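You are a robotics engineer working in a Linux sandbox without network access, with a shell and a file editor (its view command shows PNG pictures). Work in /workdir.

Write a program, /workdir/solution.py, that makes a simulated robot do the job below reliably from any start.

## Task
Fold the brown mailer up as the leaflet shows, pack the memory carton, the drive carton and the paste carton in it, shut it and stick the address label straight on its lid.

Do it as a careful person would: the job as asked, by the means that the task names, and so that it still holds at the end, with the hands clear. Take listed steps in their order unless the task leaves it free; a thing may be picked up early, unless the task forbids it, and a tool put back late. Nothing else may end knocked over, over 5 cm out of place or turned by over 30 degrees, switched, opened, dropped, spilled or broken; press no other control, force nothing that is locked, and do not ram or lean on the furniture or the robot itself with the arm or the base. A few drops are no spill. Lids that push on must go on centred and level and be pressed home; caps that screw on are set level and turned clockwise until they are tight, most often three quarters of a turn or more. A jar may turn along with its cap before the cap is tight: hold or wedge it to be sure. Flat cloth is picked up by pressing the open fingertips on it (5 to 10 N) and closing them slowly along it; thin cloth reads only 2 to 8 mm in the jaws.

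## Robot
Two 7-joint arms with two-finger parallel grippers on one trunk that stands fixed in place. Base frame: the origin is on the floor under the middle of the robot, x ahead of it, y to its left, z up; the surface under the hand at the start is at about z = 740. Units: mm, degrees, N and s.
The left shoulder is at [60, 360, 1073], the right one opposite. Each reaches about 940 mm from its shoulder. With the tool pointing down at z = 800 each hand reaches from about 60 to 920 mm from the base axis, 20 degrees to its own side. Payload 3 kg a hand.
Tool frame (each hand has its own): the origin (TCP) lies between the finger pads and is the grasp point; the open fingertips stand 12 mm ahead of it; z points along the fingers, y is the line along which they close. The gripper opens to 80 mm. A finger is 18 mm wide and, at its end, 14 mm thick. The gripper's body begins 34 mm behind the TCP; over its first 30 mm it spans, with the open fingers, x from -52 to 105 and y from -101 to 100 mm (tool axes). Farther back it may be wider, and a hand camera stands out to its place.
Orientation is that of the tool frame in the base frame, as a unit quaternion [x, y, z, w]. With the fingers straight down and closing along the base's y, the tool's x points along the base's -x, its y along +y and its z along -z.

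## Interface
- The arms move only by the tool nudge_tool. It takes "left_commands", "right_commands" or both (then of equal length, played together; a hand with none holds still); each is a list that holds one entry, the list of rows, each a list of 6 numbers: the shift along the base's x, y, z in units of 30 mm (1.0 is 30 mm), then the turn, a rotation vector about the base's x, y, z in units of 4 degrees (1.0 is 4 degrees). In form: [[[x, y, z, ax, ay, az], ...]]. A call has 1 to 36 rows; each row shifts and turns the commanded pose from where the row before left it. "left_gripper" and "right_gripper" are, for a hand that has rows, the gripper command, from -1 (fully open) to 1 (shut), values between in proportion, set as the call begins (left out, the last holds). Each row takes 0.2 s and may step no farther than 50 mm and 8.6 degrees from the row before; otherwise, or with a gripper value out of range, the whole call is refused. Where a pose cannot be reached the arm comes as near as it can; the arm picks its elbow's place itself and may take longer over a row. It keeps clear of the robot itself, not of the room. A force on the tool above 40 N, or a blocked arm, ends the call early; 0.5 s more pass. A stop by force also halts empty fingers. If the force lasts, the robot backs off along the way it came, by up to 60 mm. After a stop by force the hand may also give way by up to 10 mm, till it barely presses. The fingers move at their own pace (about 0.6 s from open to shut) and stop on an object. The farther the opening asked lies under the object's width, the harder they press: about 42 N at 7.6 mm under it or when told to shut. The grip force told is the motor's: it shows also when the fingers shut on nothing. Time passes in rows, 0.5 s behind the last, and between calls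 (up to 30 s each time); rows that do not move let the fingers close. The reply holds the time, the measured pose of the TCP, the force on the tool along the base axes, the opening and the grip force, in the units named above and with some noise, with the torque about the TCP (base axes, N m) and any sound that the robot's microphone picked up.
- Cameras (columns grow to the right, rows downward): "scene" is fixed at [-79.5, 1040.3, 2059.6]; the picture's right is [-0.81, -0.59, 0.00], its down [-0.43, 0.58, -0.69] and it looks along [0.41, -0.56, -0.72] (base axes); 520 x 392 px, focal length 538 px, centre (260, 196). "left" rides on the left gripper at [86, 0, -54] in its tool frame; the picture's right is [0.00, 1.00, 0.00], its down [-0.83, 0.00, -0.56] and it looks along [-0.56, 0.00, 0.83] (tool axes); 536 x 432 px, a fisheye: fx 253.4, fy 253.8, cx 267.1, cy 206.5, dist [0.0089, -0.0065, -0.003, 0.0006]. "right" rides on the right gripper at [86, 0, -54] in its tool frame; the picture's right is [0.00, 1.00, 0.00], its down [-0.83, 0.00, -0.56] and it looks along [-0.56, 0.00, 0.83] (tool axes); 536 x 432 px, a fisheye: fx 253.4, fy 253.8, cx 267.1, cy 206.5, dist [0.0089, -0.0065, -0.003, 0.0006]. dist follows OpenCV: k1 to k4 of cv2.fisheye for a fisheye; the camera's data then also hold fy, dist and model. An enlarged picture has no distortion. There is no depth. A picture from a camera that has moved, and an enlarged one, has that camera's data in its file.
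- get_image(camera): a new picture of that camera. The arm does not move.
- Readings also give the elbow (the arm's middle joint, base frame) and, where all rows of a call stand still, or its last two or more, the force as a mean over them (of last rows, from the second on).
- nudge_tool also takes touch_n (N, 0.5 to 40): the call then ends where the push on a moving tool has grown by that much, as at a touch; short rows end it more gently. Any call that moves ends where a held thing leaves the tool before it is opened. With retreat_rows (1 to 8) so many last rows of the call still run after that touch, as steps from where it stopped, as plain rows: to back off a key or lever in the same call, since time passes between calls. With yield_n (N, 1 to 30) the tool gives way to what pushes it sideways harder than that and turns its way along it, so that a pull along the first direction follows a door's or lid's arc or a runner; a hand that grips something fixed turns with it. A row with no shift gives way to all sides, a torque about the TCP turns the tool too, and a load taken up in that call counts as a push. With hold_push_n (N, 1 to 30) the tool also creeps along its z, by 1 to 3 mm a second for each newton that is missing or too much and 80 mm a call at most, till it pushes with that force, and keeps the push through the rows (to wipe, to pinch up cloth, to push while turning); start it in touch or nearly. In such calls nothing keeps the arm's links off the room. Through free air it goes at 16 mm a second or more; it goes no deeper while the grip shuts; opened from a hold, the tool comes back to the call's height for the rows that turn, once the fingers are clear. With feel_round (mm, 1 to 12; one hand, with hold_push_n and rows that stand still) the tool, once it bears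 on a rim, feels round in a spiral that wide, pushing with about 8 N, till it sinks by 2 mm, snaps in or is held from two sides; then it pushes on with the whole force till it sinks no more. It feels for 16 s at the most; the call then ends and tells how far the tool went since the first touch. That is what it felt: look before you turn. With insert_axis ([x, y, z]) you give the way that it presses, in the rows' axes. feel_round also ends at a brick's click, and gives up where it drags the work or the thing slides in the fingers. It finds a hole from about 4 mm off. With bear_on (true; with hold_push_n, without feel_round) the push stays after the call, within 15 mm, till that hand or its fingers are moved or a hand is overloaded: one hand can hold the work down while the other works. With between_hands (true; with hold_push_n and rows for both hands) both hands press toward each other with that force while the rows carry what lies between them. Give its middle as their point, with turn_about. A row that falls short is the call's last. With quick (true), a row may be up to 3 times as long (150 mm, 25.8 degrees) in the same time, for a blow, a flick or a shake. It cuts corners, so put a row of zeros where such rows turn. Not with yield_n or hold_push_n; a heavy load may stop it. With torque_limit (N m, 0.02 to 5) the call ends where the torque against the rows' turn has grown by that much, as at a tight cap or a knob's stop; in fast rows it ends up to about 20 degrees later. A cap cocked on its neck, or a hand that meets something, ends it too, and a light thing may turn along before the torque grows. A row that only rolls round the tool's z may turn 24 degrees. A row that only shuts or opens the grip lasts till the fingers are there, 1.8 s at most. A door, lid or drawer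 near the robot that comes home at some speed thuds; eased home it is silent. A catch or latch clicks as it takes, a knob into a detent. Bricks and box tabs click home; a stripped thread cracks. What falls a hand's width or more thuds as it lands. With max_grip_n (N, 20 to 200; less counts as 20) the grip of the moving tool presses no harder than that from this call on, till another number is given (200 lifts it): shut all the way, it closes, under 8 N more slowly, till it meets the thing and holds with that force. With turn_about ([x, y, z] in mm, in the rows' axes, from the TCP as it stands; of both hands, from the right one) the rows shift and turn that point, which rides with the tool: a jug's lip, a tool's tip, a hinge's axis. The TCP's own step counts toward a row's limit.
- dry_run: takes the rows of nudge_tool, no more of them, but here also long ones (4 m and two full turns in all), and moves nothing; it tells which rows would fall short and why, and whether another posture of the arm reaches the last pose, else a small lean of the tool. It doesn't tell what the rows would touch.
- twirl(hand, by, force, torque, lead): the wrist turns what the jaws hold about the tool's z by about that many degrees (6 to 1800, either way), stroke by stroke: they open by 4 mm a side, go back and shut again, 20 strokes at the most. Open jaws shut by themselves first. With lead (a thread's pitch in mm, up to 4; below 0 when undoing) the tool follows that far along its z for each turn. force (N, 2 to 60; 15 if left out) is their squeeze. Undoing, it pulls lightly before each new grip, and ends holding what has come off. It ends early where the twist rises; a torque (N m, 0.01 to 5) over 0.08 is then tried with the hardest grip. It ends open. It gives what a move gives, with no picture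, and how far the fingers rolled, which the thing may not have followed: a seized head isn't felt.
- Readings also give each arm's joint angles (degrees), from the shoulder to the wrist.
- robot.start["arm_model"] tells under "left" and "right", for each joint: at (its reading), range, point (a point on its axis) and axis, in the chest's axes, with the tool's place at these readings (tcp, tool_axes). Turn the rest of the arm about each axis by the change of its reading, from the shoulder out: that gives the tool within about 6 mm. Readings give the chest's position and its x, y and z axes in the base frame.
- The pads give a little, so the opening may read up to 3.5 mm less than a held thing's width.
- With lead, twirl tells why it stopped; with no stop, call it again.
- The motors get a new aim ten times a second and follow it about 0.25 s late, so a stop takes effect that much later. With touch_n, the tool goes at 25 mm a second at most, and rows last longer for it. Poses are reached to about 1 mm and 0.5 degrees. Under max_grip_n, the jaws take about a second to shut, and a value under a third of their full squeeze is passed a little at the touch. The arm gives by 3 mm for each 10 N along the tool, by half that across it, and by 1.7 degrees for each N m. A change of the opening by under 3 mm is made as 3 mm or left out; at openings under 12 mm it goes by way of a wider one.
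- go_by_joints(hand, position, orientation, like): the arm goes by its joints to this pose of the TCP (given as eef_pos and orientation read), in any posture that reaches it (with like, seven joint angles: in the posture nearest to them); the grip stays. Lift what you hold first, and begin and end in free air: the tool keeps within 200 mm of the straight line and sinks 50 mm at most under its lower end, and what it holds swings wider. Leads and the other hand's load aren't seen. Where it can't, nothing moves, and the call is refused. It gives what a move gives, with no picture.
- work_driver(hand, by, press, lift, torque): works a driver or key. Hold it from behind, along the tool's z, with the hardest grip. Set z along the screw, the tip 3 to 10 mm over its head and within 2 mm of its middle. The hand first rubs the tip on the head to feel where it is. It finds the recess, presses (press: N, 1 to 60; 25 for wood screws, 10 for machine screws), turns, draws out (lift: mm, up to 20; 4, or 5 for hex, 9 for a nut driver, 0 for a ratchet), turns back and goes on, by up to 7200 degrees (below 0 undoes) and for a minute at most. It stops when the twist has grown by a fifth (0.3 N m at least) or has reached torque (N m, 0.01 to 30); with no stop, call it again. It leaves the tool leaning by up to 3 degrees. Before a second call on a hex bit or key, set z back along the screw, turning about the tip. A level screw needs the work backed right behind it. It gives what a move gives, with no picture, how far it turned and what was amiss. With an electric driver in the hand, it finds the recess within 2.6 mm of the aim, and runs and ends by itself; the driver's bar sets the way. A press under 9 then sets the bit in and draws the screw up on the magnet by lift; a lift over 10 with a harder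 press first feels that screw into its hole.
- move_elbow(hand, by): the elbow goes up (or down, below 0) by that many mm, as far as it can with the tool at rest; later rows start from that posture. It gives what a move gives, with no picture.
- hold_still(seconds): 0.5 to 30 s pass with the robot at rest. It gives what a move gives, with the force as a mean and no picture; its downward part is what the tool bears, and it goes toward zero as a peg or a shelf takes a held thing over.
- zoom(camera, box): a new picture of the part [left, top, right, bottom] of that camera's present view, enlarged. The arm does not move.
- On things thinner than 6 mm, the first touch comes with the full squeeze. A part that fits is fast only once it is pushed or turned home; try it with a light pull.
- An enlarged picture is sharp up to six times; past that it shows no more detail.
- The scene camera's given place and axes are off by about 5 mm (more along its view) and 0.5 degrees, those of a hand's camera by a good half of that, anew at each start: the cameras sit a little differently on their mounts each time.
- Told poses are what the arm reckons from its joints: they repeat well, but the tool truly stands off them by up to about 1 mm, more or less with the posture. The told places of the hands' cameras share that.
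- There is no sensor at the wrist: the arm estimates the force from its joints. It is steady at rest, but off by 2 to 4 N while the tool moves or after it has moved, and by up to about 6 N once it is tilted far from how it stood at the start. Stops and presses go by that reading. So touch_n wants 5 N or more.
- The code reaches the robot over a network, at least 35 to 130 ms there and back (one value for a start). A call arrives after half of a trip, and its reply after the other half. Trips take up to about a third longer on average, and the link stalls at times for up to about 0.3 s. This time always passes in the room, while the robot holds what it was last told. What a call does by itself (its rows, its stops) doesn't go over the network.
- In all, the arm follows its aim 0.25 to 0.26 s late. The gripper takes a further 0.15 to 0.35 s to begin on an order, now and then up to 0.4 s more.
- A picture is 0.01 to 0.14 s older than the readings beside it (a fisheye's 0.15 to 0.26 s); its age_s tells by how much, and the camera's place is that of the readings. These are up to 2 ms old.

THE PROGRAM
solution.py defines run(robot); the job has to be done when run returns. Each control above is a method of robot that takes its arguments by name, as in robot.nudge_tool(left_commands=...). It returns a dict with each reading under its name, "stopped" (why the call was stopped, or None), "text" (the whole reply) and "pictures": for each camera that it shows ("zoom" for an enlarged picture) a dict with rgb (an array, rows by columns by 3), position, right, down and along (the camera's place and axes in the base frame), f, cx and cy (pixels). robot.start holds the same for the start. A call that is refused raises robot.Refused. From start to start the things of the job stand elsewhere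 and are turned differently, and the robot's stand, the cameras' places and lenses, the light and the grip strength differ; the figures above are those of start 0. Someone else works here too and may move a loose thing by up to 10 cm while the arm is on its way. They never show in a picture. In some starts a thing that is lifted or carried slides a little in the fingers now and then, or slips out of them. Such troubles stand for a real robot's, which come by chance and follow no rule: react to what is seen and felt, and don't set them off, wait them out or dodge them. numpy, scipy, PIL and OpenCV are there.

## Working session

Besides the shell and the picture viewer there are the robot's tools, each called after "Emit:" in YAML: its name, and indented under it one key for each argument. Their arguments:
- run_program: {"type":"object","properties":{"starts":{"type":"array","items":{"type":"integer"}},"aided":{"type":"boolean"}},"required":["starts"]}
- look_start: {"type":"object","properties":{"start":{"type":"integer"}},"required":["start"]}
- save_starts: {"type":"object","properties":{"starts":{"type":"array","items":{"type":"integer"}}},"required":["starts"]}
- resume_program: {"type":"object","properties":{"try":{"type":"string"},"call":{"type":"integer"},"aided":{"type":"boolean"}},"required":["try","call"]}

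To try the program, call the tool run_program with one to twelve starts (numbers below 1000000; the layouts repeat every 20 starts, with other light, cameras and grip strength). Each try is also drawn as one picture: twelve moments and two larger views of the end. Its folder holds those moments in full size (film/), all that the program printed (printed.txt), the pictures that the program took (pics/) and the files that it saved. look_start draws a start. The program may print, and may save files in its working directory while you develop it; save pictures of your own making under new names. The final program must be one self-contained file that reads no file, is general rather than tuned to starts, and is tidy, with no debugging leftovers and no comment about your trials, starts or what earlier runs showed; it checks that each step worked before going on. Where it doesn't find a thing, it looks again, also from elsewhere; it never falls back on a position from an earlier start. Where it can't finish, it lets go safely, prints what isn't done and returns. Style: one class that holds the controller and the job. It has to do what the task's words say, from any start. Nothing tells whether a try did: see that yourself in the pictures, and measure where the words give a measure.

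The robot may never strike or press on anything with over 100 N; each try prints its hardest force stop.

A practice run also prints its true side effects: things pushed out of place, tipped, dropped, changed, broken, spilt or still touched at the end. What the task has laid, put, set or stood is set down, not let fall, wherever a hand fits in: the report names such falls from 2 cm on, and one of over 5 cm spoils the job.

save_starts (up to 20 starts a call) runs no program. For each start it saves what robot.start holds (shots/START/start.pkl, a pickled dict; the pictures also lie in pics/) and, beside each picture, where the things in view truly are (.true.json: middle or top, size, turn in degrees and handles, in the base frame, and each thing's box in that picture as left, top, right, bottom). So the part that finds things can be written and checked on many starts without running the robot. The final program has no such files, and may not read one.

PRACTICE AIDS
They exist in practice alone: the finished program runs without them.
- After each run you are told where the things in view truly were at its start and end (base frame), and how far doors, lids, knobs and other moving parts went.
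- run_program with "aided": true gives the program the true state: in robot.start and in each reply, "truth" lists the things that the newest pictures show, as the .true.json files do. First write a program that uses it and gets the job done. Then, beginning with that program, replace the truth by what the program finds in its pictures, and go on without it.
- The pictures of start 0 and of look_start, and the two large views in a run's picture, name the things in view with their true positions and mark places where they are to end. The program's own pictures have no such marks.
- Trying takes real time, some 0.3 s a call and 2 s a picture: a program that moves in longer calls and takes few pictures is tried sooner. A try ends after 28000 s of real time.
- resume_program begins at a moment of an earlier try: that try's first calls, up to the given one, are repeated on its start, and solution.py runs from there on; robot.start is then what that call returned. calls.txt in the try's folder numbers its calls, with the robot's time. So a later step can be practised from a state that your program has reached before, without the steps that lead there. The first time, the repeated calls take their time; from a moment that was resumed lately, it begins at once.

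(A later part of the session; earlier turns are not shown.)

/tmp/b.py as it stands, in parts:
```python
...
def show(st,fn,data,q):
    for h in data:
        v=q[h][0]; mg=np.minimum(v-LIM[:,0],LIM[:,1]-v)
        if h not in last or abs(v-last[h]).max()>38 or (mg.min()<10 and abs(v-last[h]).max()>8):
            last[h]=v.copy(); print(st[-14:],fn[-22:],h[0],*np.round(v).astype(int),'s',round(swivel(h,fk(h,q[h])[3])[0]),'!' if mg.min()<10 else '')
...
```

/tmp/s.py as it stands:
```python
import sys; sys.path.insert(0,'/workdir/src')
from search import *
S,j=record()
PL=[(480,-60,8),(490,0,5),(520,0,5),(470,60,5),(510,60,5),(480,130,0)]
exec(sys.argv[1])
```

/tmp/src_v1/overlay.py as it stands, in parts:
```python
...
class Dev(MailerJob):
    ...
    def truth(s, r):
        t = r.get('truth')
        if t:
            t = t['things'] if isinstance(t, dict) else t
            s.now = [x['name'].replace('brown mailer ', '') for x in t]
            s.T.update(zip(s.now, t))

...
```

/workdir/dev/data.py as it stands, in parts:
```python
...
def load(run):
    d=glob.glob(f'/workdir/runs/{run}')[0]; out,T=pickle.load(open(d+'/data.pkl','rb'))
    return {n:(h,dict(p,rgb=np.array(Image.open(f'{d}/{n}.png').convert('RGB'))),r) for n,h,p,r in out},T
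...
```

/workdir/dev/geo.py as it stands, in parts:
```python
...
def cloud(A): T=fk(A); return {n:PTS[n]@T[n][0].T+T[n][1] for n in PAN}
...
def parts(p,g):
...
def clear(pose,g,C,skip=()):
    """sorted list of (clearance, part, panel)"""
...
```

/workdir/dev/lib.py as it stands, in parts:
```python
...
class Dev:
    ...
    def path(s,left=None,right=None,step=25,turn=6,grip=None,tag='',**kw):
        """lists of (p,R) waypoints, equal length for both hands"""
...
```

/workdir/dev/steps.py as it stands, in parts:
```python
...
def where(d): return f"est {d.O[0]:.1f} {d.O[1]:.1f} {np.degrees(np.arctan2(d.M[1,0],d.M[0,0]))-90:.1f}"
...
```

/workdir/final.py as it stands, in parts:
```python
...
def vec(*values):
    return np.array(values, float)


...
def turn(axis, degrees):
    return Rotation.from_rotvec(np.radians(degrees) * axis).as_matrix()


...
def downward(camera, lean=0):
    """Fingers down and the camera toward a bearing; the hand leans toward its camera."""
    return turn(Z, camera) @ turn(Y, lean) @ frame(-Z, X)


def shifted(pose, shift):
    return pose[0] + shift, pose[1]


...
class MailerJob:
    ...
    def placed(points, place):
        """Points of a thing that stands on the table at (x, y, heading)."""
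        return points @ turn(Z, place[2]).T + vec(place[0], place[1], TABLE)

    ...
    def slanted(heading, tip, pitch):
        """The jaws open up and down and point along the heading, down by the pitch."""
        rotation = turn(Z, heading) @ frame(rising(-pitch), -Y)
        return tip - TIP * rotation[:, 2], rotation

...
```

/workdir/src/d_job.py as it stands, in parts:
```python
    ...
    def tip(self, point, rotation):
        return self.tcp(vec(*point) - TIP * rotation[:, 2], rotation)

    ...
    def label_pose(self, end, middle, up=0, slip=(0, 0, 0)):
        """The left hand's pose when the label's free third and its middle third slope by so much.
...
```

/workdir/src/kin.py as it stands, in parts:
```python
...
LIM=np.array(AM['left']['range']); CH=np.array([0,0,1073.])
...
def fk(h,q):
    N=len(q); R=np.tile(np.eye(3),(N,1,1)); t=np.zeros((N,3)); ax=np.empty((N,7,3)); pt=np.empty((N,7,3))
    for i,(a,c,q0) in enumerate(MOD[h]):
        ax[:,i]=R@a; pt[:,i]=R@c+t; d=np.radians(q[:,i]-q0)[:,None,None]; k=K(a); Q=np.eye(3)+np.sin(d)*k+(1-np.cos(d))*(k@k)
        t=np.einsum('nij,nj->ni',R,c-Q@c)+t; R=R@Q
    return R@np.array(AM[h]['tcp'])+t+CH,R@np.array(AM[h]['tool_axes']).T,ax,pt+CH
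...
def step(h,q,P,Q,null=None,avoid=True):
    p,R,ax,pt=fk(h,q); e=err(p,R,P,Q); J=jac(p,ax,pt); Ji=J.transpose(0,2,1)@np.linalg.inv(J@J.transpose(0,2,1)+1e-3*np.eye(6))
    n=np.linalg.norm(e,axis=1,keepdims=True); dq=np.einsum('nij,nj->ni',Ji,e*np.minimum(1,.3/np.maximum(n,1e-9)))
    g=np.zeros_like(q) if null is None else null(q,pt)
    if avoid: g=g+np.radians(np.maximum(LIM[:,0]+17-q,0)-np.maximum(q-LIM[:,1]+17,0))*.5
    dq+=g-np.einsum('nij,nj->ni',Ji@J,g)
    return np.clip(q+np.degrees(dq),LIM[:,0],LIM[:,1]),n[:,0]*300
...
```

```bash
cd /workdir && time python /tmp/s.py "
search(S,297,PL,until='fold_wing')
search(S,310,PL,until='fold_wing')
search(S,309,PL,until='shut_lid')
search(S,354,PL)
"
```

```text
The mailer is folded, packed, shut and labelled.
389 calls 725 s
297 fold the left wing left 21 postures
  [-27, -2, 11, 129, 49, 78, -129] c0 mg 24 29 35 27 34 36 j 444444 rate 8 7 7 7 7 6 e0 elbow z1301 y334
  [-7, -2, -10, 129, 48, 78, -128] c0 mg 25 29 35 27 34 36 j 444444 rate 9 8 7 7 7 6 e0 elbow z1306 y295
  [-52, -2, 35, 129, 50, 78, -129] c0 mg 24 29 35 27 34 36 j 444444 rate 11 9 8 8 8 7 e0 elbow z1282 y296
  [27, -2, -43, 129, 48, 77, -128] c0 mg 25 29 35 27 34 37 j 444444 rate 12 10 10 10 9 7 e0 elbow z1295 y234
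  [42, -3, -58, 129, 47, 76, -127] c0 mg 25 29 35 27 34 37 j 444444 rate 14 13 12 13 11 8 e0 elbow z1283 y196
  [-114, -49, 80, 125, 78, 116, -144] c0 mg 23 29 34 28 33 20 j 444411 rate 10 9 8 9 8 7 e0 elbow z1232 y111
310 fold the right wing right 21 postures
  [-7, -2, -10, 129, 48, 78, -128] c0 mg 43 43 49 42 49 40 j 444444 rate 5 6 5 6 6 7 e0 elbow z1279 y274
  [27, -2, -43, 129, 48, 77, -128] c0 mg 43 43 49 42 49 40 j 444444 rate 5 6 6 7 7 9 e0 elbow z1268 y213
  [-27, -2, 10, 129, 49, 78, -129] c0 mg 43 43 49 42 49 41 j 444444 rate 4 5 5 5 5 7 e0 elbow z1271 y316
  [69, 35, -97, 126, 70, 104, -141] c0 mg 43 43 49 41 48 37 j 444445 rate 5 6 6 6 6 8 e0 elbow z1240 y124
  [42, -3, -58, 129, 47, 76, -127] c0 mg 43 43 49 42 49 40 j 444444 rate 5 6 6 8 7 11 e0 elbow z1251 y186
  [-52, -2, 35, 129, 49, 78, -129] c0 mg 42 43 48 41 48 41 j 444444 rate 5 6 6 7 6 8 e0 elbow z1245 y359
309 fold the right wing left 17 postures
  [28, -11, -27, 133, -6, 57, -85] c0 mg 37 38 38 27 33 21 j 444444 rate 8 8 12 8 9 9 e0 elbow z1185 y185
  [8, -10, -7, 133, -2, 57, -89] c0 mg 37 39 39 28 34 22 j 444444 rate 8 8 12 10 9 10 e0 elbow z1184 y212
  [-11, -10, 11, 133, 2, 57, -92] c0 mg 37 39 40 30 35 23 j 444444 rate 9 8 12 10 8 12 e0 elbow z1178 y238
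  [-96, 47, 107, 130, -47, 74, -55] c0 mg 30 31 27 33 32 28 j 222424 rate 14 12 11 13 11 10 e0 elbow z1131 y290
  [69, -25, -65, 132, -26, 62, -70] c0 mg 38 40 35 30 37 25 j 444444 rate 9 9 13 9 10 11 e0 elbow z1170 y117
  [-83, 78, 111, 127, -68, 99, -42] c1 mg 15 15 14 16 15 17 j 222222 rate 9 8 11 8 8 7 e0 elbow z1092 y295
354 stick the label on left 16 postures
  [24, -3, 18, 142, -70, 26, -168] c3 mg 14 11 16 5 12 8 j 444445 rate 6 5 5 5 5 8 e0 elbow z1315 y210
  [42, -3, -1, 142, -71, 27, -167] c4 mg 14 11 15 3 11 9 j 444444 rate 6 5 5 5 5 6 e0 elbow z1318 y188
  [66, -3, -24, 141, -72, 28, -167] c5 mg 14 10 15 2 9 7 j 444444 rate 7 7 6 7 6 6 e0 elbow z1315 y162
  [-105, 4, 147, 141, -73, 28, -166] c5 mg 14 10 14 1 9 6 j 444444 rate 9 8 8 8 7 8 e0 elbow z1308 y142
  [-4, -5, 44, 142, -68, 24, -169] c9 mg 14 12 16 7 13 0 j 444445 rate 7 7 6 9 8 13 e10 elbow z1303 y237
  [95, -5, -53, 141, -74, 30, -166] c9 mg 14 8 18 0 7 4 j 444444 rate 13 16 22 11 18 10 e3 elbow z1300 y129
real	0m3.321s
user	0m3.454s
sys	0m0.072s
```

```bash
cd /workdir && cat dev/geo.py | cut -c1-220; cat src/mock.py | cut -c1-200 | head -50
```

```text
import numpy as np, pickle, cv2
from scipy.spatial.transform import Rotation as Rot
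np.set_printoptions(precision=1, suppress=True, linewidth=200)
X,Y,Z=np.eye(3)
def V(*a): return np.array(a,float)
def rot(a,d): return Rot.from_rotvec(np.asarray(a,float)/np.linalg.norm(a)*np.radians(d)).as_matrix()
def mir(p): return [(u,-v) for u,v in p]
def rect(u0,u1,v0,v1): return [(u0,v0),(u1,v0),(u1,v1),(u0,v1)]
ear=[(60,95.5),(60,146),(63,148.5),(108,148.5),(122,124),(123.5,95.5)]
wing=[(128,87),(130,100),(138,115),(153,132),(174,147),(208,147),(228,87)]
# name: parent, hinge point, axis, polygon
PAN={'B':(None,None,None,rect(-56.5,56.5,-98,98)),
 'FW':('B',(-56.5,0),Y,rect(-125.5,-56.5,-95.5,95.5)),'BW':('B',(56.5,0),-Y,rect(56.5,124.5,-95.5,95.5)),
 'L':('BW',(124.5,0),-Y,rect(124.5,234,-87.5,87.5)),
 'T':('L',(234,0),-Y,[(234,-83),(278,-83),(291,-76),(296.5,-63),(296.5,63),(291,76),(278,83),(234,83)])}
for s,n in ((1,'L'),(-1,'R')):
    m=(lambda p:p) if s>0 else mir
    PAN[n+'BE']=('BW',(0,s*95.2),s*X,m(ear)); PAN[n+'FE']=('FW',(0,s*95.2),s*X,m([(-u,v) for u,v in ear]))
    PAN[n+'LW']=('L',(0,s*87),s*X,m(wing))
    PAN[n+'OW']=('B',(0,s*98),s*X,m(rect(-58.5,58.5,98,166.3))); PAN[n+'WT']=(n+'OW',(0,s*166.3),s*X,m(rect(-58.5,58.5,166.3,173.1)))
    PAN[n+'IW']=(n+'WT',(0,s*173.1),s*X,m([(-54,173.1),(54,173.1),(51,240.5),(-51,240.5)]))
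def sample(poly,step=7):
    p=np.array(poly,float); out=[]
    for a,b in zip(p,np.roll(p,-1,0)):
        n=max(1,int(np.linalg.norm(b-a)/3.5)); out+=[a+(b-a)*k/n for k in range(n)]
    lo,hi=p.min(0),p.max(0)
    for u in np.arange(lo[0]+3,hi[0],step):
        for v in np.arange(lo[1]+3,hi[1],step):
            if cv2.pointPolygonTest(p.astype(np.float32),(float(u),float(v)),False)>0: out.append((u,v))
    return np.column_stack([np.array(out),np.full(len(out),1.35)])
PTS={n:sample(v[3]) for n,v in PAN.items()}
def fk(A):
    T={}
    for n,(par,h,ax,_) in PAN.items():
        if par is None: T[n]=(np.eye(3),np.zeros(3)); continue
        R=rot(ax,A.get(n,0)); c=V(*h,1.35); Rp,tp=T[par]; T[n]=(Rp@R,Rp@(c-R@c)+tp)
    return T
def cloud(A): T=fk(A); return {n:PTS[n]@T[n][0].T+T[n][1] for n in PAN}
def box(p,c,h,r=0):
    q=np.abs(p-c)-(np.array(h)-r); return np.linalg.norm(np.maximum(q,0),axis=1)+np.minimum(q.max(1),0)-r
def caps(p,a,b,r):
    a,b=V(*a),V(*b); t=np.clip((p-a)@(b-a)/((b-a)@(b-a)),0,1); return np.linalg.norm(p-a-t[:,None]*(b-a),axis=1)-r
def parts(p,g):
    out={}
    for s,n in ((1,'f+'),(-1,'f-')):
        th=14+12*np.clip((12-p[:,2])/46,0,1); q=np.column_stack([np.abs(p[:,0])-9,np.abs(s*p[:,1]-g/2-th/2)-th/2,np.abs(p[:,2]+11)-23])
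        out[n]=np.linalg.norm(np.maximum(q,0),axis=1)+np.minimum(q.max(1),0)
    out['body']=box(p,V(0,0,-67),(31.5,101,33),8); out['block']=box(p,V(-41,0,-65),(11,18,23))
    out['cam']=np.minimum(box(p,V(90,0,-54),(16,14,18),3),caps(p,(31,0,-98),(88,0,-58),6))
    r=np.hypot(p[:,0],p[:,1]); out['wrist']=np.minimum(np.maximum(r-47,np.abs(p[:,2]+180)-80),box(p,V(0,0,-118),(32,90,18),10))
    return out
def corners(g):
    c=[(x,s*y,12) for x in(-9,9) for s in(1,-1) for y in(g/2,g/2+14)]
    b=[(x,y,z) for x in(-29,29) for y in(-98,98) for z in(-36,-98)]
    return {'f':np.array(c),'body':np.array(b,float),'cam':np.array([(x,y,z) for x in(75,105) for y in(-14,14) for z in(-36,-72)],float),'block':np.array([(-52,y,z) for y in(-18,18) for z in(-42,-88)],float)}
def clear(pose,g,C,skip=()):
    """sorted list of (clearance, part, panel)"""
    p,R=pose; names=list(C); allp=np.vstack([C[n] for n in names]); idx=np.cumsum([0]+[len(C[n]) for n in names])
    S=parts((allp-p)@R,g); out=[]
    for k,dv in S.items():
        m=np.minimum.reduceat(dv,idx[:-1])
        out+=[(float(x)-1.35,k,n) for x,n in zip(m,names) if (k,n) not in skip]
    for k,c in corners(g).items():
        if (k,'table') not in skip: out.append((float((c@R.T+p)[:,2].min()),k,'table'))
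    return sorted(out)
def show(c,n=4): return ' '.join(f'{k}/{p}:{x:.0f}' for x,k,p in c[:n])
def frame(z,x):
    z=np.asarray(z,float)/np.linalg.norm(z); x=np.asarray(x,float)-z*np.dot(x,z); x/=np.linalg.norm(x); return np.column_stack([x,np.cross(z,x),z])
class Fake:
    M=np.eye(3); O=np.zeros(3)
    def P(s,u,v,z): return V(u,v,z)
    def tool(s,xdir,tilt=0):
        x=V(*xdir); x/=np.linalg.norm(x); return frame(-Z*np.cos(np.radians(tilt))-x*np.sin(np.radians(tilt)),x)
AM=pickle.load(open('/workdir/shots/14/start.pkl','rb'))['arm_model']
def arm_fk(h,q):
    m=AM[h]; R=np.eye(3); t=np.zeros(3); ax=[]; pt=[]
    for a,c,q0,qi in zip(m['axis'],m['point'],m['at'],q):
        a=V(*a); c=V(*c); ax.append(R@a); pt.append(R@c+t+V(0,0,1073)); Q=rot(a,qi-q0); t=R@(c-Q@c)+t; R=R@Q
    return R@V(*m['tcp'])+t+V(0,0,1073),R@np.array(m['tool_axes']).T,np.array(ax),np.array(pt)
def ik(h,pose,q,it=40,centre=0.0):
    lim=np.array(AM[h]['range']); q=np.array(q,float); mid=lim.mean(1); half=(lim[:,1]-lim[:,0])/2
    for _ in range(it):
        p,R,ax,pt=arm_fk(h,q); e=np.r_[(pose[0]-p)/300,Rot.from_matrix(pose[1]@R.T).as_rotvec()]
        J=np.vstack([np.cross(ax,p-pt).T/300,ax.T]); Ji=J.T@np.linalg.inv(J@J.T+1e-3*np.eye(6))
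        x=(q-mid)/half; dq=Ji@e*min(1,.3/max(np.linalg.norm(e),1e-9))-centre*(np.eye(7)-Ji@J)@(x**7)
        q=np.clip(q+np.degrees(dq),lim[:,0],lim[:,1])
        if np.linalg.norm(e)<1e-3 and not centre: break
    return q,np.linalg.norm(e)*300
def ik1(h,pose,q,j1,it=60):
    """IK with the first joint fixed"""
    lim=np.array(AM[h]['range']); q=np.array(q,float); q0=q[0]
    for k in range(it):
        q[0]=q0+(j1-q0)*min(1,(k+1)/20)
        p,R,ax,pt=arm_fk(h,q); e=np.r_[(pose[0]-p)/300,Rot.from_matrix(pose[1]@R.T).as_rotvec()]
        J=np.vstack([np.cross(ax,p-pt).T/300,ax.T])[:,1:]
        q[1:]=np.clip(q[1:]+np.degrees(J.T@np.linalg.solve(J@J.T+1e-3*np.eye(6),e)*min(1,.3/max(np.linalg.norm(e),1e-9))),lim[1:,0],lim[1:,1])
    return q,np.linalg.norm(e)*300
def seg(a,b,n=12): return a+np.linspace(0,1,n)[:,None]*(b-a)
def arm_caps(h,q):
    p,R,ax,pt=arm_fk(h,q); w=pt[4]; a5=ax[4]*np.sign(ax[4]@(w-pt[3])); n=ax[5]*(-1 if h=='left' else 1); z=R[:,2]
    return {'fore':(seg(pt[3],w-230*a5),60),'plate':(seg(w+85*n,w-190*a5+70*n),40),'w5':(seg(w-10*n,w+80*n),52),'l6':(seg(w,p-207*z),46),'col':(seg(p-120*z,p-225*z),46),
            'hand':(seg(p-68*z-70*R[:,1],p-68*z+70*R[:,1]),34),'block':(seg(p-55*z-35*R[:,0],p-78*z-35*R[:,0]),18),'cam':(seg(p-54*z+90*R[:,0],p-95*z+30*R[:,0]),16),'l7':(seg(p-120*z+55*R[:,0],p-135*z+55*R[:,0]),30)}
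def arm_gap(ql,qr):
    A,B=arm_caps('left',ql),arm_caps('right',qr)
    return sorted((float(np.linalg.norm(a[:,None]-b[None],axis=2).min()-ra-rb),i,j) for i,(a,ra) in A.items() for j,(b,rb) in B.items())
from scipy.spatial.transform import Slerp
def track(h,q,poses,n=12):
    q=np.array(q,float)
    for p1,R1 in poses:
        p0,R0,_,_=arm_fk(h,q); S=Slerp([0,1],Rot.from_matrix([R0,R1]))
        for t in np.linspace(0,1,n+1)[1:]: q,e=ik(h,(p0+t*(p1-p0),S(t).as_matrix()),q,it=8)
    return q
import sys; sys.path[:0]=['/workdir','/workdir/dev']
import final as F, numpy as np, pickle, layouts, data
from final import *
D,T=data.load('072_start'+sys.argv[1])
class Rb:
    class Refused(Exception): pass
    start=pickle.load(open(f'/workdir/shots/{int(sys.argv[1])%20}/start.pkl','rb'))
    r=dict(start); n=0; t=0
    def out(s): s.n+=1; return {**s.r,'stopped':None,'text':'heard: click, click\n'}
    def nudge_tool(s,**a):
        for h in SIDE:
            if h+'_commands' in a:
                rows=a[h+'_commands'][0]; assert 0<len(rows)<=36; p=vec(*s.r[h+'_eef_pos']); R=Rotation.from_quat(s.r[h+'_orientation']); s.t+=.2*len(rows)+.7
                for w in rows:
                    w=np.array(w); assert np.linalg.norm(w[:3])*30<=50.01 and np.linalg.norm(w[3:])*4<=8.601
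                    p=p+w[:3]*30; R=Rotation.from_rotvec(w[3:]*4,degrees=True)*R
                s.r[h+'_eef_pos']=p; s.r[h+'_orientation']=R.as_quat(); s.r[h+'_contact_force']=[0,0,0]
                if 'hold_push_n' in a: s.r[h+'_contact_force']=-np.array(a['insert_axis'])*9
                if h+'_gripper' in a: assert abs(a[h+'_gripper'])<=1; s.r[h+'_grip_width']=max(3,40*(1-a[h+'_gripper']))
                if a.get('max_grip_n')==20: s.r[h+'_grip_width']=s.w
        return s.out()
    def hold_still(s,seconds): return s.out()
    def go_by_joints(s,hand,position,orientation,like): s.r[hand+'_eef_pos']=position; s.r[hand+'_orientation']=orientation; return s.out()
    def get_image(s,camera): return {**s.out(),'pictures':{camera:D['a_'+camera[0]][1]}}
class M(MailerJob):
    k=0
    def view_from(s,*a):
        super().view_from(*a); n='abc'[s.k]; s.k+=1; keep=s.reading; V=[]
        for h in SIDE: s.reading=D[n+'_'+h[0]][2]; V.append(s.develop(h,D[n+'_'+h[0]][1]))
        s.reading=keep; s.V=V; return V
    def look(s,*h,folds=()):
        if s.k==3:
            s.k=4; keep=s.picture; s.picture=lambda h:s.V[h==RIGHT]; print('look',super().look(LEFT,RIGHT,folds=['front','left wing']),s.overlap(s.V,s.place),s.folds['front'],s.folds['left wing']); s.
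            print(s.find_mailer(s.V,s.place+(70,-60,15),(125,125,40)),s.place)
        return 0
    def seek(s,h,find,p): return p
    def pick(s,n): s.robot.w=CARTONS[n][0][1]; super().pick(n)
    def packed(s,n,v): super().packed(n,v); return True
    def label_slip(s):
        try: super().label_slip()
        except RuntimeError: s.carried='label'
        return np.zeros(3)
    def plan(s): r=super().plan(); print(r[0][-1],r[1:],s.near_edge,s.right_edge); return r
r=Rb(); M(r).work(); print(r.n,r.t)
```

```bash
cd /workdir && cat > src/hh.py <<'E'
import sys; sys.path[:0]=['/workdir','/workdir/dev']
import numpy as np, geo, final as F
from functools import lru_cache
G=np.stack(np.meshgrid(np.arange(-56,112,4.),np.arange(-104,105,4.),np.arange(-262,16,4.)),-1).reshape(-1,3)
@lru_cache(None)
def shell(g):
    P=geo.parts(G,g); d=np.array(list(P.values())); k=(d.min(0)<=0)&(d.min(0)>-4.1); return G[k],np.array(list(P))[d.argmin(0)[k]]
def hh(a,ga,b,gb):
    pts,nm=shell(ga); P=geo.parts((pts@a[1].T+a[0]-b[0])@b[1],gb); k=min(P,key=lambda k:P[k].min()); return f'{P[k].min():.0f}({nm[P[k].argmin()]}/{k})'
j=F.MailerJob.__new__(F.MailerJob); j.place=F.vec(0,0,0)
def loc(p): return p[0]-(0,0,740),p[1]
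E
python - <<'E'
import sys; sys.path.insert(0,'/workdir/src')
from hh import *
C=geo.cloud(dict(FW=90,BW=90,L=90,T=90,LOW=90,LWT=90,LIW=90,ROW=90,RWT=90,RIW=90,LFE=90,RFE=90,LBE=90,RBE=90,LLW=90,RLW=90))
for flip in (0,180):
    L=j.label_pose(0,0); L=(L[0],L[1]@F.turn(F.Z,flip)); up=L[1][:,1]*np.sign(L[1][2,1]); L2=F.shifted(L,7*up)
    for lean in (40,50,60):
        s=''
        for d in (0,-20,-35,-50):
            R=F.downward(d,lean); p=j.tip(F.vec(8,-18,70.2)-9*R[:,0],R)
            s+=f' | {d}: {hh(L2,14,p,0)} box {geo.show([c for c in geo.clear(loc(p),0,C) if c[1][0]!="f"],1)}'
        print(flip,lean,s)
E
```

```text
0 40  | 0: 5(body/block) box body/RIW:23 | -20: 1(body/block) box cam/BW:23 | -35: -2(body/block) box cam/BW:11 | -50: -11(cam/body) box cam/BW:-5
0 50  | 0: 20(f-/f+) box body/RWT:15 | -20: 16(body/block) box body/RIW:15 | -35: 11(cam/body) box cam/BW:9 | -50: -6(cam/body) box cam/BW:-5
0 60  | 0: 20(f-/f+) box body/RWT:6 | -20: 18(f-/f+) box body/RIW:6 | -35: 16(f-/f+) box cam/BW:5 | -50: 2(cam/body) box cam/BW:-6
180 40  | 0: 5(body/block) box body/RIW:23 | -20: 1(body/block) box cam/BW:23 | -35: -2(body/block) box cam/BW:11 | -50: -4(body/block) box cam/BW:-5
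180 50  | 0: 20(f+/f+) box body/RWT:15 | -20: 16(body/block) box body/RIW:15 | -35: 13(body/block) box cam/BW:9 | -50: 9(body/block) box cam/BW:-5
180 60  | 0: 20(f+/f+) box body/RWT:6 | -20: 18(f+/f+) box body/RIW:6 | -35: 16(f+/f+) box cam/BW:5 | -50: 14(f+/f+) box cam/BW:-6
```

```bash
cd /workdir && cat > /tmp/l2.py <<'E'
import sys; sys.path.insert(0,'/workdir/src')
from kin import *
import final as F, layouts
j=F.MailerJob.__new__(F.MailerJob); h='left'; rng=np.random.default_rng(0)
labels=[(*layouts.truth(s)['address label']['centre'][:2],layouts.truth(s)['address label']['yaw']+90) for s in range(20)]
pitch=float(sys.argv[1])
for s in np.argsort([l[2] for l in labels]):
    l=labels[s]; path=[j.slanted(l[2],j.placed(F.vec(f-42.5,0,75+u),l),pitch) for f,u in((-50,130),(-38,70),(-25,12),(17.5,12),(34,70),(10,140))]
    n=200; q=rng.uniform(LIM[:,0]+15,LIM[:,1]-15,(n,7)); T=lambda p:(np.tile(p[0],(n,1)),np.tile(p[1],(n,1,1)))
    for _ in range(70): q,e=step(h,q,*T(path[0]))
    q0=q.copy(); mg=np.where(e<1,99.,-9); low=np.full(n,9999.); rate=np.zeros(n); inner=low.copy()
    for p in path:
        qq=q
        for _ in range(6): q,e=step(h,q,*T(p))
        mg=np.minimum(mg,np.minimum(q-LIM[:,0],LIM[:,1]-q).min(1)); el=fk(h,q)[3][:,3]; low=np.minimum(low,el[:,2]); inner=np.minimum(inner,el[:,1]); rate=np.maximum(rate,abs(q-qq).max(1))
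    out=f'{s:2d} {l[0]:.0f},{l[1]:.0f},{l[2]:.0f}'.ljust(16)
    for sg in (1,-1):
        ok=(low>960)&(inner>60)&(q0[:,4]*sg>0)&(q0[:,1]>-30); c=np.where(ok,mg,-99); i=c.argmax()
        out+=f' | mg{c[i]:.0f} r{rate[i]:.0f} {np.round(q0[i]).astype(int).tolist()} z{low[i]:.0f} y{inner[i]:.0f}'.ljust(66)
    print(out)
E
python /tmp/l2.py 40
```

```text
17 676,228,-36   | mg35 r12 [24, 3, -16, 139, 111, 24, -41] z1316 y290             | mg14 r14 [-75, 42, 69, 128, -137, -4, -192] z1174 y523         
13 672,257,-32   | mg32 r13 [36, 2, -31, 141, 114, 23, -43] z1315 y267             | mg13 r14 [-81, 43, 72, 132, -137, -1, -192] z1172 y541         
 2 668,284,-30   | mg32 r12 [24, 1, -21, 142, 114, 23, -43] z1322 y299             | mg13 r14 [-85, 43, 72, 133, -137, -1, -192] z1172 y552         
11 685,341,-29   | mg35 r23 [-52, 5, 48, 139, 105, 23, -41] z1296 y385             | mg13 r13 [-83, 41, 66, 126, -139, -9, -192] z1178 y549         
 6 718,268,-29   | mg32 r12 [19, 8, -13, 133, 114, 21, -40] z1301 y301             | mg16 r15 [-73, 43, 66, 124, -133, -1, -192] z1170 y519         
 3 485,377,-28   | mg16 r20 [-133, 51, 109, 157, 147, -12, -118] z1294 y559        | mg1 r16 [-134, 43, 89, 156, -152, -12, -196] z1182 y573        
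18 629,455,-20   | mg29 r27 [-112, 27, 98, 145, 101, 6, -52] z1304 y508            | mg10 r13 [-105, 42, 72, 133, -142, -10, -193] z1180 y587       
 7 766,372,-17   | mg32 r11 [25, 15, -28, 126, 115, 21, -34] z1272 y293            | mg16 r15 [-73, 43, 61, 119, -128, 1, -192] z1164 y522          
 1 647,338,-15   | mg18 r21 [101, 30, -98, 150, 127, 36, -26] z1278 y168           | mg11 r13 [-101, 51, 84, 146, -135, 17, -192] z1142 y608        
 0 608,363,-12   | mg15 r24 [107, 40, -104, 159, 128, 42, -21] z1282 y159          | mg8 r13 [-113, 52, 88, 153, -137, 18, -192] z1136 y622         
 4 687,331,-7    | mg14 r11 [96, 54, -88, 146, 131, 41, -3] z1177 y80              | mg13 r11 [-94, 61, 85, 144, -132, 35, -192] z1129 y626         
12 652,345,-5    | mg11 r12 [102, 56, -91, 152, 133, 42, -1] z1178 y71             | mg10 r12 [-102, 63, 88, 151, -133, 37, -192] z1126 y643        
 8 511,262,3     | mg-9 r56 [-27, -17, 68, 174, 34, -33, 104] z1300 y171           | mg11 r18 [-18, -28, 38, 163, -148, 7, -96] z1371 y285          
 5 501,359,15    | mg-9 r37 [-21, -21, 56, 174, 39, -33, 102] z1318 y270           | mg8 r20 [152, 32, -141, 165, -152, 5, -90] z1374 y261          
14 600,312,18    | mg0 r33 [-72, -24, 104, 164, 43, -26, 103] z1277 y173           | mg23 r35 [-54, -20, 64, 150, -122, 9, -116] z1302 y256         
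19 757,285,18    | mg24 r15 [88, 56, -68, 124, 102, 6, 54] z1116 y63               | mg41 r12 [16, 13, -6, 126, -105, 20, -144] z1282 y309          
15 633,307,21    | mg0 r25 [83, 19, -50, 151, 67, -29, 78] z1266 y164              | mg27 r50 [-67, -17, 77, 146, -110, 12, -127] z1314 y221        
10 618,322,34    | mg13 r13 [95, 41, -67, 128, 147, -20, 14] z1184 y67             | mg26 r14 [-11, -4, 29, 148, -90, 35, -139] z1338 y330          
 9 578,374,35    | mg0 r31 [115, 49, -78, 158, 73, -2, 99] z1268 y100              | mg18 r31 [128, 25, -118, 156, -90, 14, -136] z1334 y240        
16 669,344,37    | mg10 r11 [80, 42, -59, 117, 148, -23, 10] z1183 y92             | mg35 r11 [4, 3, 10, 139, -90, 37, -142] z1322 y335             
```

```bash
cd /workdir && python - <<'E'
import pickle
s=pickle.load(open('shots/14/start.pkl','rb')); print([k for k in s]); print({k:(type(v),v if k!='axis' else '') for k,v in s['arm_model']['left'].items()}); print([ (k,s[k]) for k in s if 'chest' in k])
for n in (0,3,7):
    s=pickle.load(open(f'shots/{n}/start.pkl','rb')); print([ (k,s[k]) for k in s if 'chest' in k])
E
python /tmp/s.py "
search(S,310,PL,until='fork_lid')
search(S,150,[(470,20,0),(420,90,10),(440,30,20),(510,140,5),(450,-60,20),(410,150,-10)])
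search(S,187,[(470,20,0),(420,90,10),(440,30,20),(510,140,5),(450,-60,20),(410,150,-10)])
search(S,197,[(470,20,0),(420,90,10),(440,30,20),(510,140,5),(450,-60,20),(410,150,-10)])
search(S,136,[(470,20,0),(420,90,10),(440,30,20),(510,140,5),(450,-60,20),(410,150,-10)])
" | cut -c1-170
```

```text
['stopped', 'text', 'time', 'left_eef_pos', 'left_orientation', 'left_contact_force', 'left_wrist_torque', 'left_grip_width', 'left_finger_force', 'left_joint angles', 'left_elbow', 'right_eef_pos', 'right_orientation', 'right_contact_force', 'right_wrist_torque', 'right_grip_width', 'right_finger_force', 'right_joint angles', 'right_elbow', 'chest position', 'chest axes', 'pictures', 'arm_model']
{'at': (<class 'list'>, [12.95, 3.97, 7.38, 114.14, -0.55, 61.99, 20.58]), 'range': (<class 'list'>, [[-164.0, 164.0], [-99.0, 99.0], [-164.0, 164.0], [6.0, 174.0], [-164.0, 164.0], [-33.0, 179.0], [-209.0, 119.0]]), 'point': (<class 'list'>, [[60.0, 360.0, 0.0], [60.0, 360.0, 0.0], [81.3, 355.1, 315.2], [158.5, 326.5, 309.6], [512.3, 194.5, 201.7], [512.3, 194.5, 201.7], [594.6, 163.6, 94.6]]), 'axis': (<class 'list'>, ''), 'slides': (<class 'list'>, [False, False, False, False, False, False, False]), 'tcp': (<class 'list'>, [594.5, 163.6, -5.4]), 'tool_axes': (<class 'list'>, [[-1.0, -0.0003, 0.0011], [-0.0003, 1.0, 0.0], [-0.0011, 0.0, -1.0]])}
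[('chest position', [0.1, -0.1, 1072.9]), ('chest axes', [[1.0, 0.0004, 0.0], [-0.0004, 1.0, 0.0], [0.0, 0.0, 1.0]])]
[('chest position', [0.2, -0.0, 1073.0]), ('chest axes', [[1.0, 0.0004, 0.0], [-0.0004, 1.0, 0.0], [0.0, 0.0, 1.0]])]
[('chest position', [0.2, -0.1, 1073.0]), ('chest axes', [[1.0, 0.0, 0.0], [0.0, 1.0, 0.0], [0.0, 0.0, 1.0]])]
[('chest position', [0.1, 0.1, 1073.0]), ('chest axes', [[1.0, 0.0, 0.0], [0.0, 1.0, 0.0], [0.0, 0.0, 1.0]])]
The mailer is folded, packed, shut and labelled.
389 calls 725 s
310 fold the right wing right 21 postures
  [-105, 41, 97, 132, 11, 59, -100] c11 mg 9 4 5 1 1 3 j 222222 rate 8 8 8 7 8 8 e0 elbow z1004 y496
  [75, -42, -83, 132, 10, 59, -99] c11 mg 8 4 4 1 1 3 j 222222 rate 7 8 8 7 8 8 e0 elbow z1003 y497
  [77, -55, -83, 133, -5, 58, -88] c14 mg 5 1 1 1 0 6 j 222222 rate 7 7 7 7 7 7 e2 elbow z998 y502
  [-103, 56, 97, 133, -6, 58, -87] c14 mg 5 1 1 1 0 6 j 222222 rate 7 7 7 7 7 7 e2 elbow z998 y502
  [-101, 70, 97, 132, -22, 62, -75] c14 mg 5 1 1 1 0 6 j 222226 rate 7 7 7 7 7 6 e3 elbow z998 y502
  [80, -74, -82, 131, -26, 63, -72] c14 mg 5 1 1 1 0 6 j 222226 rate 7 7 7 7 7 6 e3 elbow z998 y502
150 fold the left wall left 17 postures
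  [99, -82, -68, 127, -70, 102, -41] c13 mg 13 1 1 13 0 12 j 244224 rate 10 12 14 11 11 13 e10 elbow z983 y374
  [-83, 78, 111, 127, -68, 99, -42] c13 mg 13 1 1 13 0 12 j 244224 rate 10 12 14 11 11 13 e10 elbow z983 y371
  [88, -54, -73, 129, -52, 79, -51] c46 mg 8 1 0 16 0 10 j 144414 rate 12 23 58 34 38 20 e528 elbow z1082 y104
  [-79, -37, 71, 131, 38, 68, -119] c48 mg 16 0 0 17 5 8 j 454444 rate 24 19 22 19 10 32 e269 elbow z1116 y50
  [-66, -22, 62, 132, 23, 60, -107] c52 mg 0 0 0 14 7 8 j 656444 rate 14 17 24 14 10 34 e353 elbow z1165 y57
  [-119, 20, 122, 133, -19, 59, -75] c52 mg 9 0 0 14 0 8 j 363364 rate 17 33 36 15 35 35 e269 elbow z1222 y113
187 fold the right wall left 21 postures
  [-27, -2, 11, 129, 49, 78, -129] c3 mg 33 16 5 39 7 32 j 444444 rate 5 7 9 4 9 5 e0 elbow z1357 y267
  [112, 3, -129, 129, 50, 79, -130] c3 mg 25 17 6 32 7 31 j 144344 rate 9 21 12 6 10 6 e0 elbow z1301 y133
  [-7, -2, -10, 129, 48, 78, -128] c3 mg 33 15 4 39 7 32 j 444444 rate 5 8 10 5 10 5 e0 elbow z1361 y301
  [-79, -3, 62, 128, 51, 80, -130] c3 mg 33 17 6 37 7 31 j 444444 rate 11 11 8 7 8 7 e0 elbow z1272 y104
  [-108, -27, 83, 126, 66, 98, -139] c3 mg 35 18 6 39 7 34 j 444144 rate 6 9 8 7 8 7 e0 elbow z1260 y96
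  [-99, -10, 80, 128, 55, 84, -133] c4 mg 34 17 6 37 7 30 j 444444 rate 9 11 8 9 8 8 e0 elbow z1249 y90
197 fold the right wall right 17 postures
  [-41, -13, 39, 133, 10, 57, -98] c4 mg 15 18 25 26 21 15 j 444644 rate 21 20 15 12 16 23 e2 elbow z1214 y72
  [-96, 47, 107, 130, -47, 74, -55] c10 mg 15 18 25 26 21 12 j 444643 rate 22 18 11 11 18 39 e8 elbow z1181 y93
  [-79, -37, 71, 131, 38, 68, -119] c13 mg 19 23 29 24 25 13 j 444244 rate 15 10 8 9 11 10 e0 elbow z1108 y40
  [-83, 78, 111, 127, -68, 99, -42] c14 mg 13 13 13 13 13 0 j 222227 rate 11 11 11 10 12 11 e22 elbow z991 y293
  [109, 26, -114, 132, 27, 62, -111] c14 mg 17 22 28 33 24 13 j 444241 rate 26 23 9 8 13 9 e2 elbow z1136 y49
  [-119, 20, 122, 133, -19, 59, -75] c19 mg 9 11 28 16 24 6 j 334343 rate 23 13 9 10 12 39 e8 elbow z1214 y66
136 raise the back wall right 21 postures
  [42, -3, -58, 129, 47, 76, -127] c1 mg 37 40 28 21 28 9 j 422224 rate 14 14 11 15 11 20 e1 elbow z1068 y126
  [27, -2, -43, 129, 48, 77, -128] c2 mg 37 41 32 23 33 10 j 442224 rate 15 15 12 15 11 25 e1 elbow z1073 y156
  [75, 18, -97, 127, 60, 90, -136] c6 mg 31 30 28 17 33 2 j 522225 rate 12 12 11 15 11 14 e1 elbow z1062 y63
  [-108, -27, 83, 126, 66, 98, -139] c10 mg 28 27 21 16 14 1 j 521215 rate 12 12 11 15 11 14 e1 elbow z1058 y51
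  [-52, -2, 35, 129, 49, 78, -129] c12 mg 2 2 15 1 22 7 j 222225 rate 16 15 12 15 12 26 e2 elbow z1005 y97
  [-99, -9, 80, 128, 55, 84, -133] c12 mg 25 26 14 13 24 0 j 132225 rate 12 12 11 15 12 15 e3 elbow z1054 y48
```

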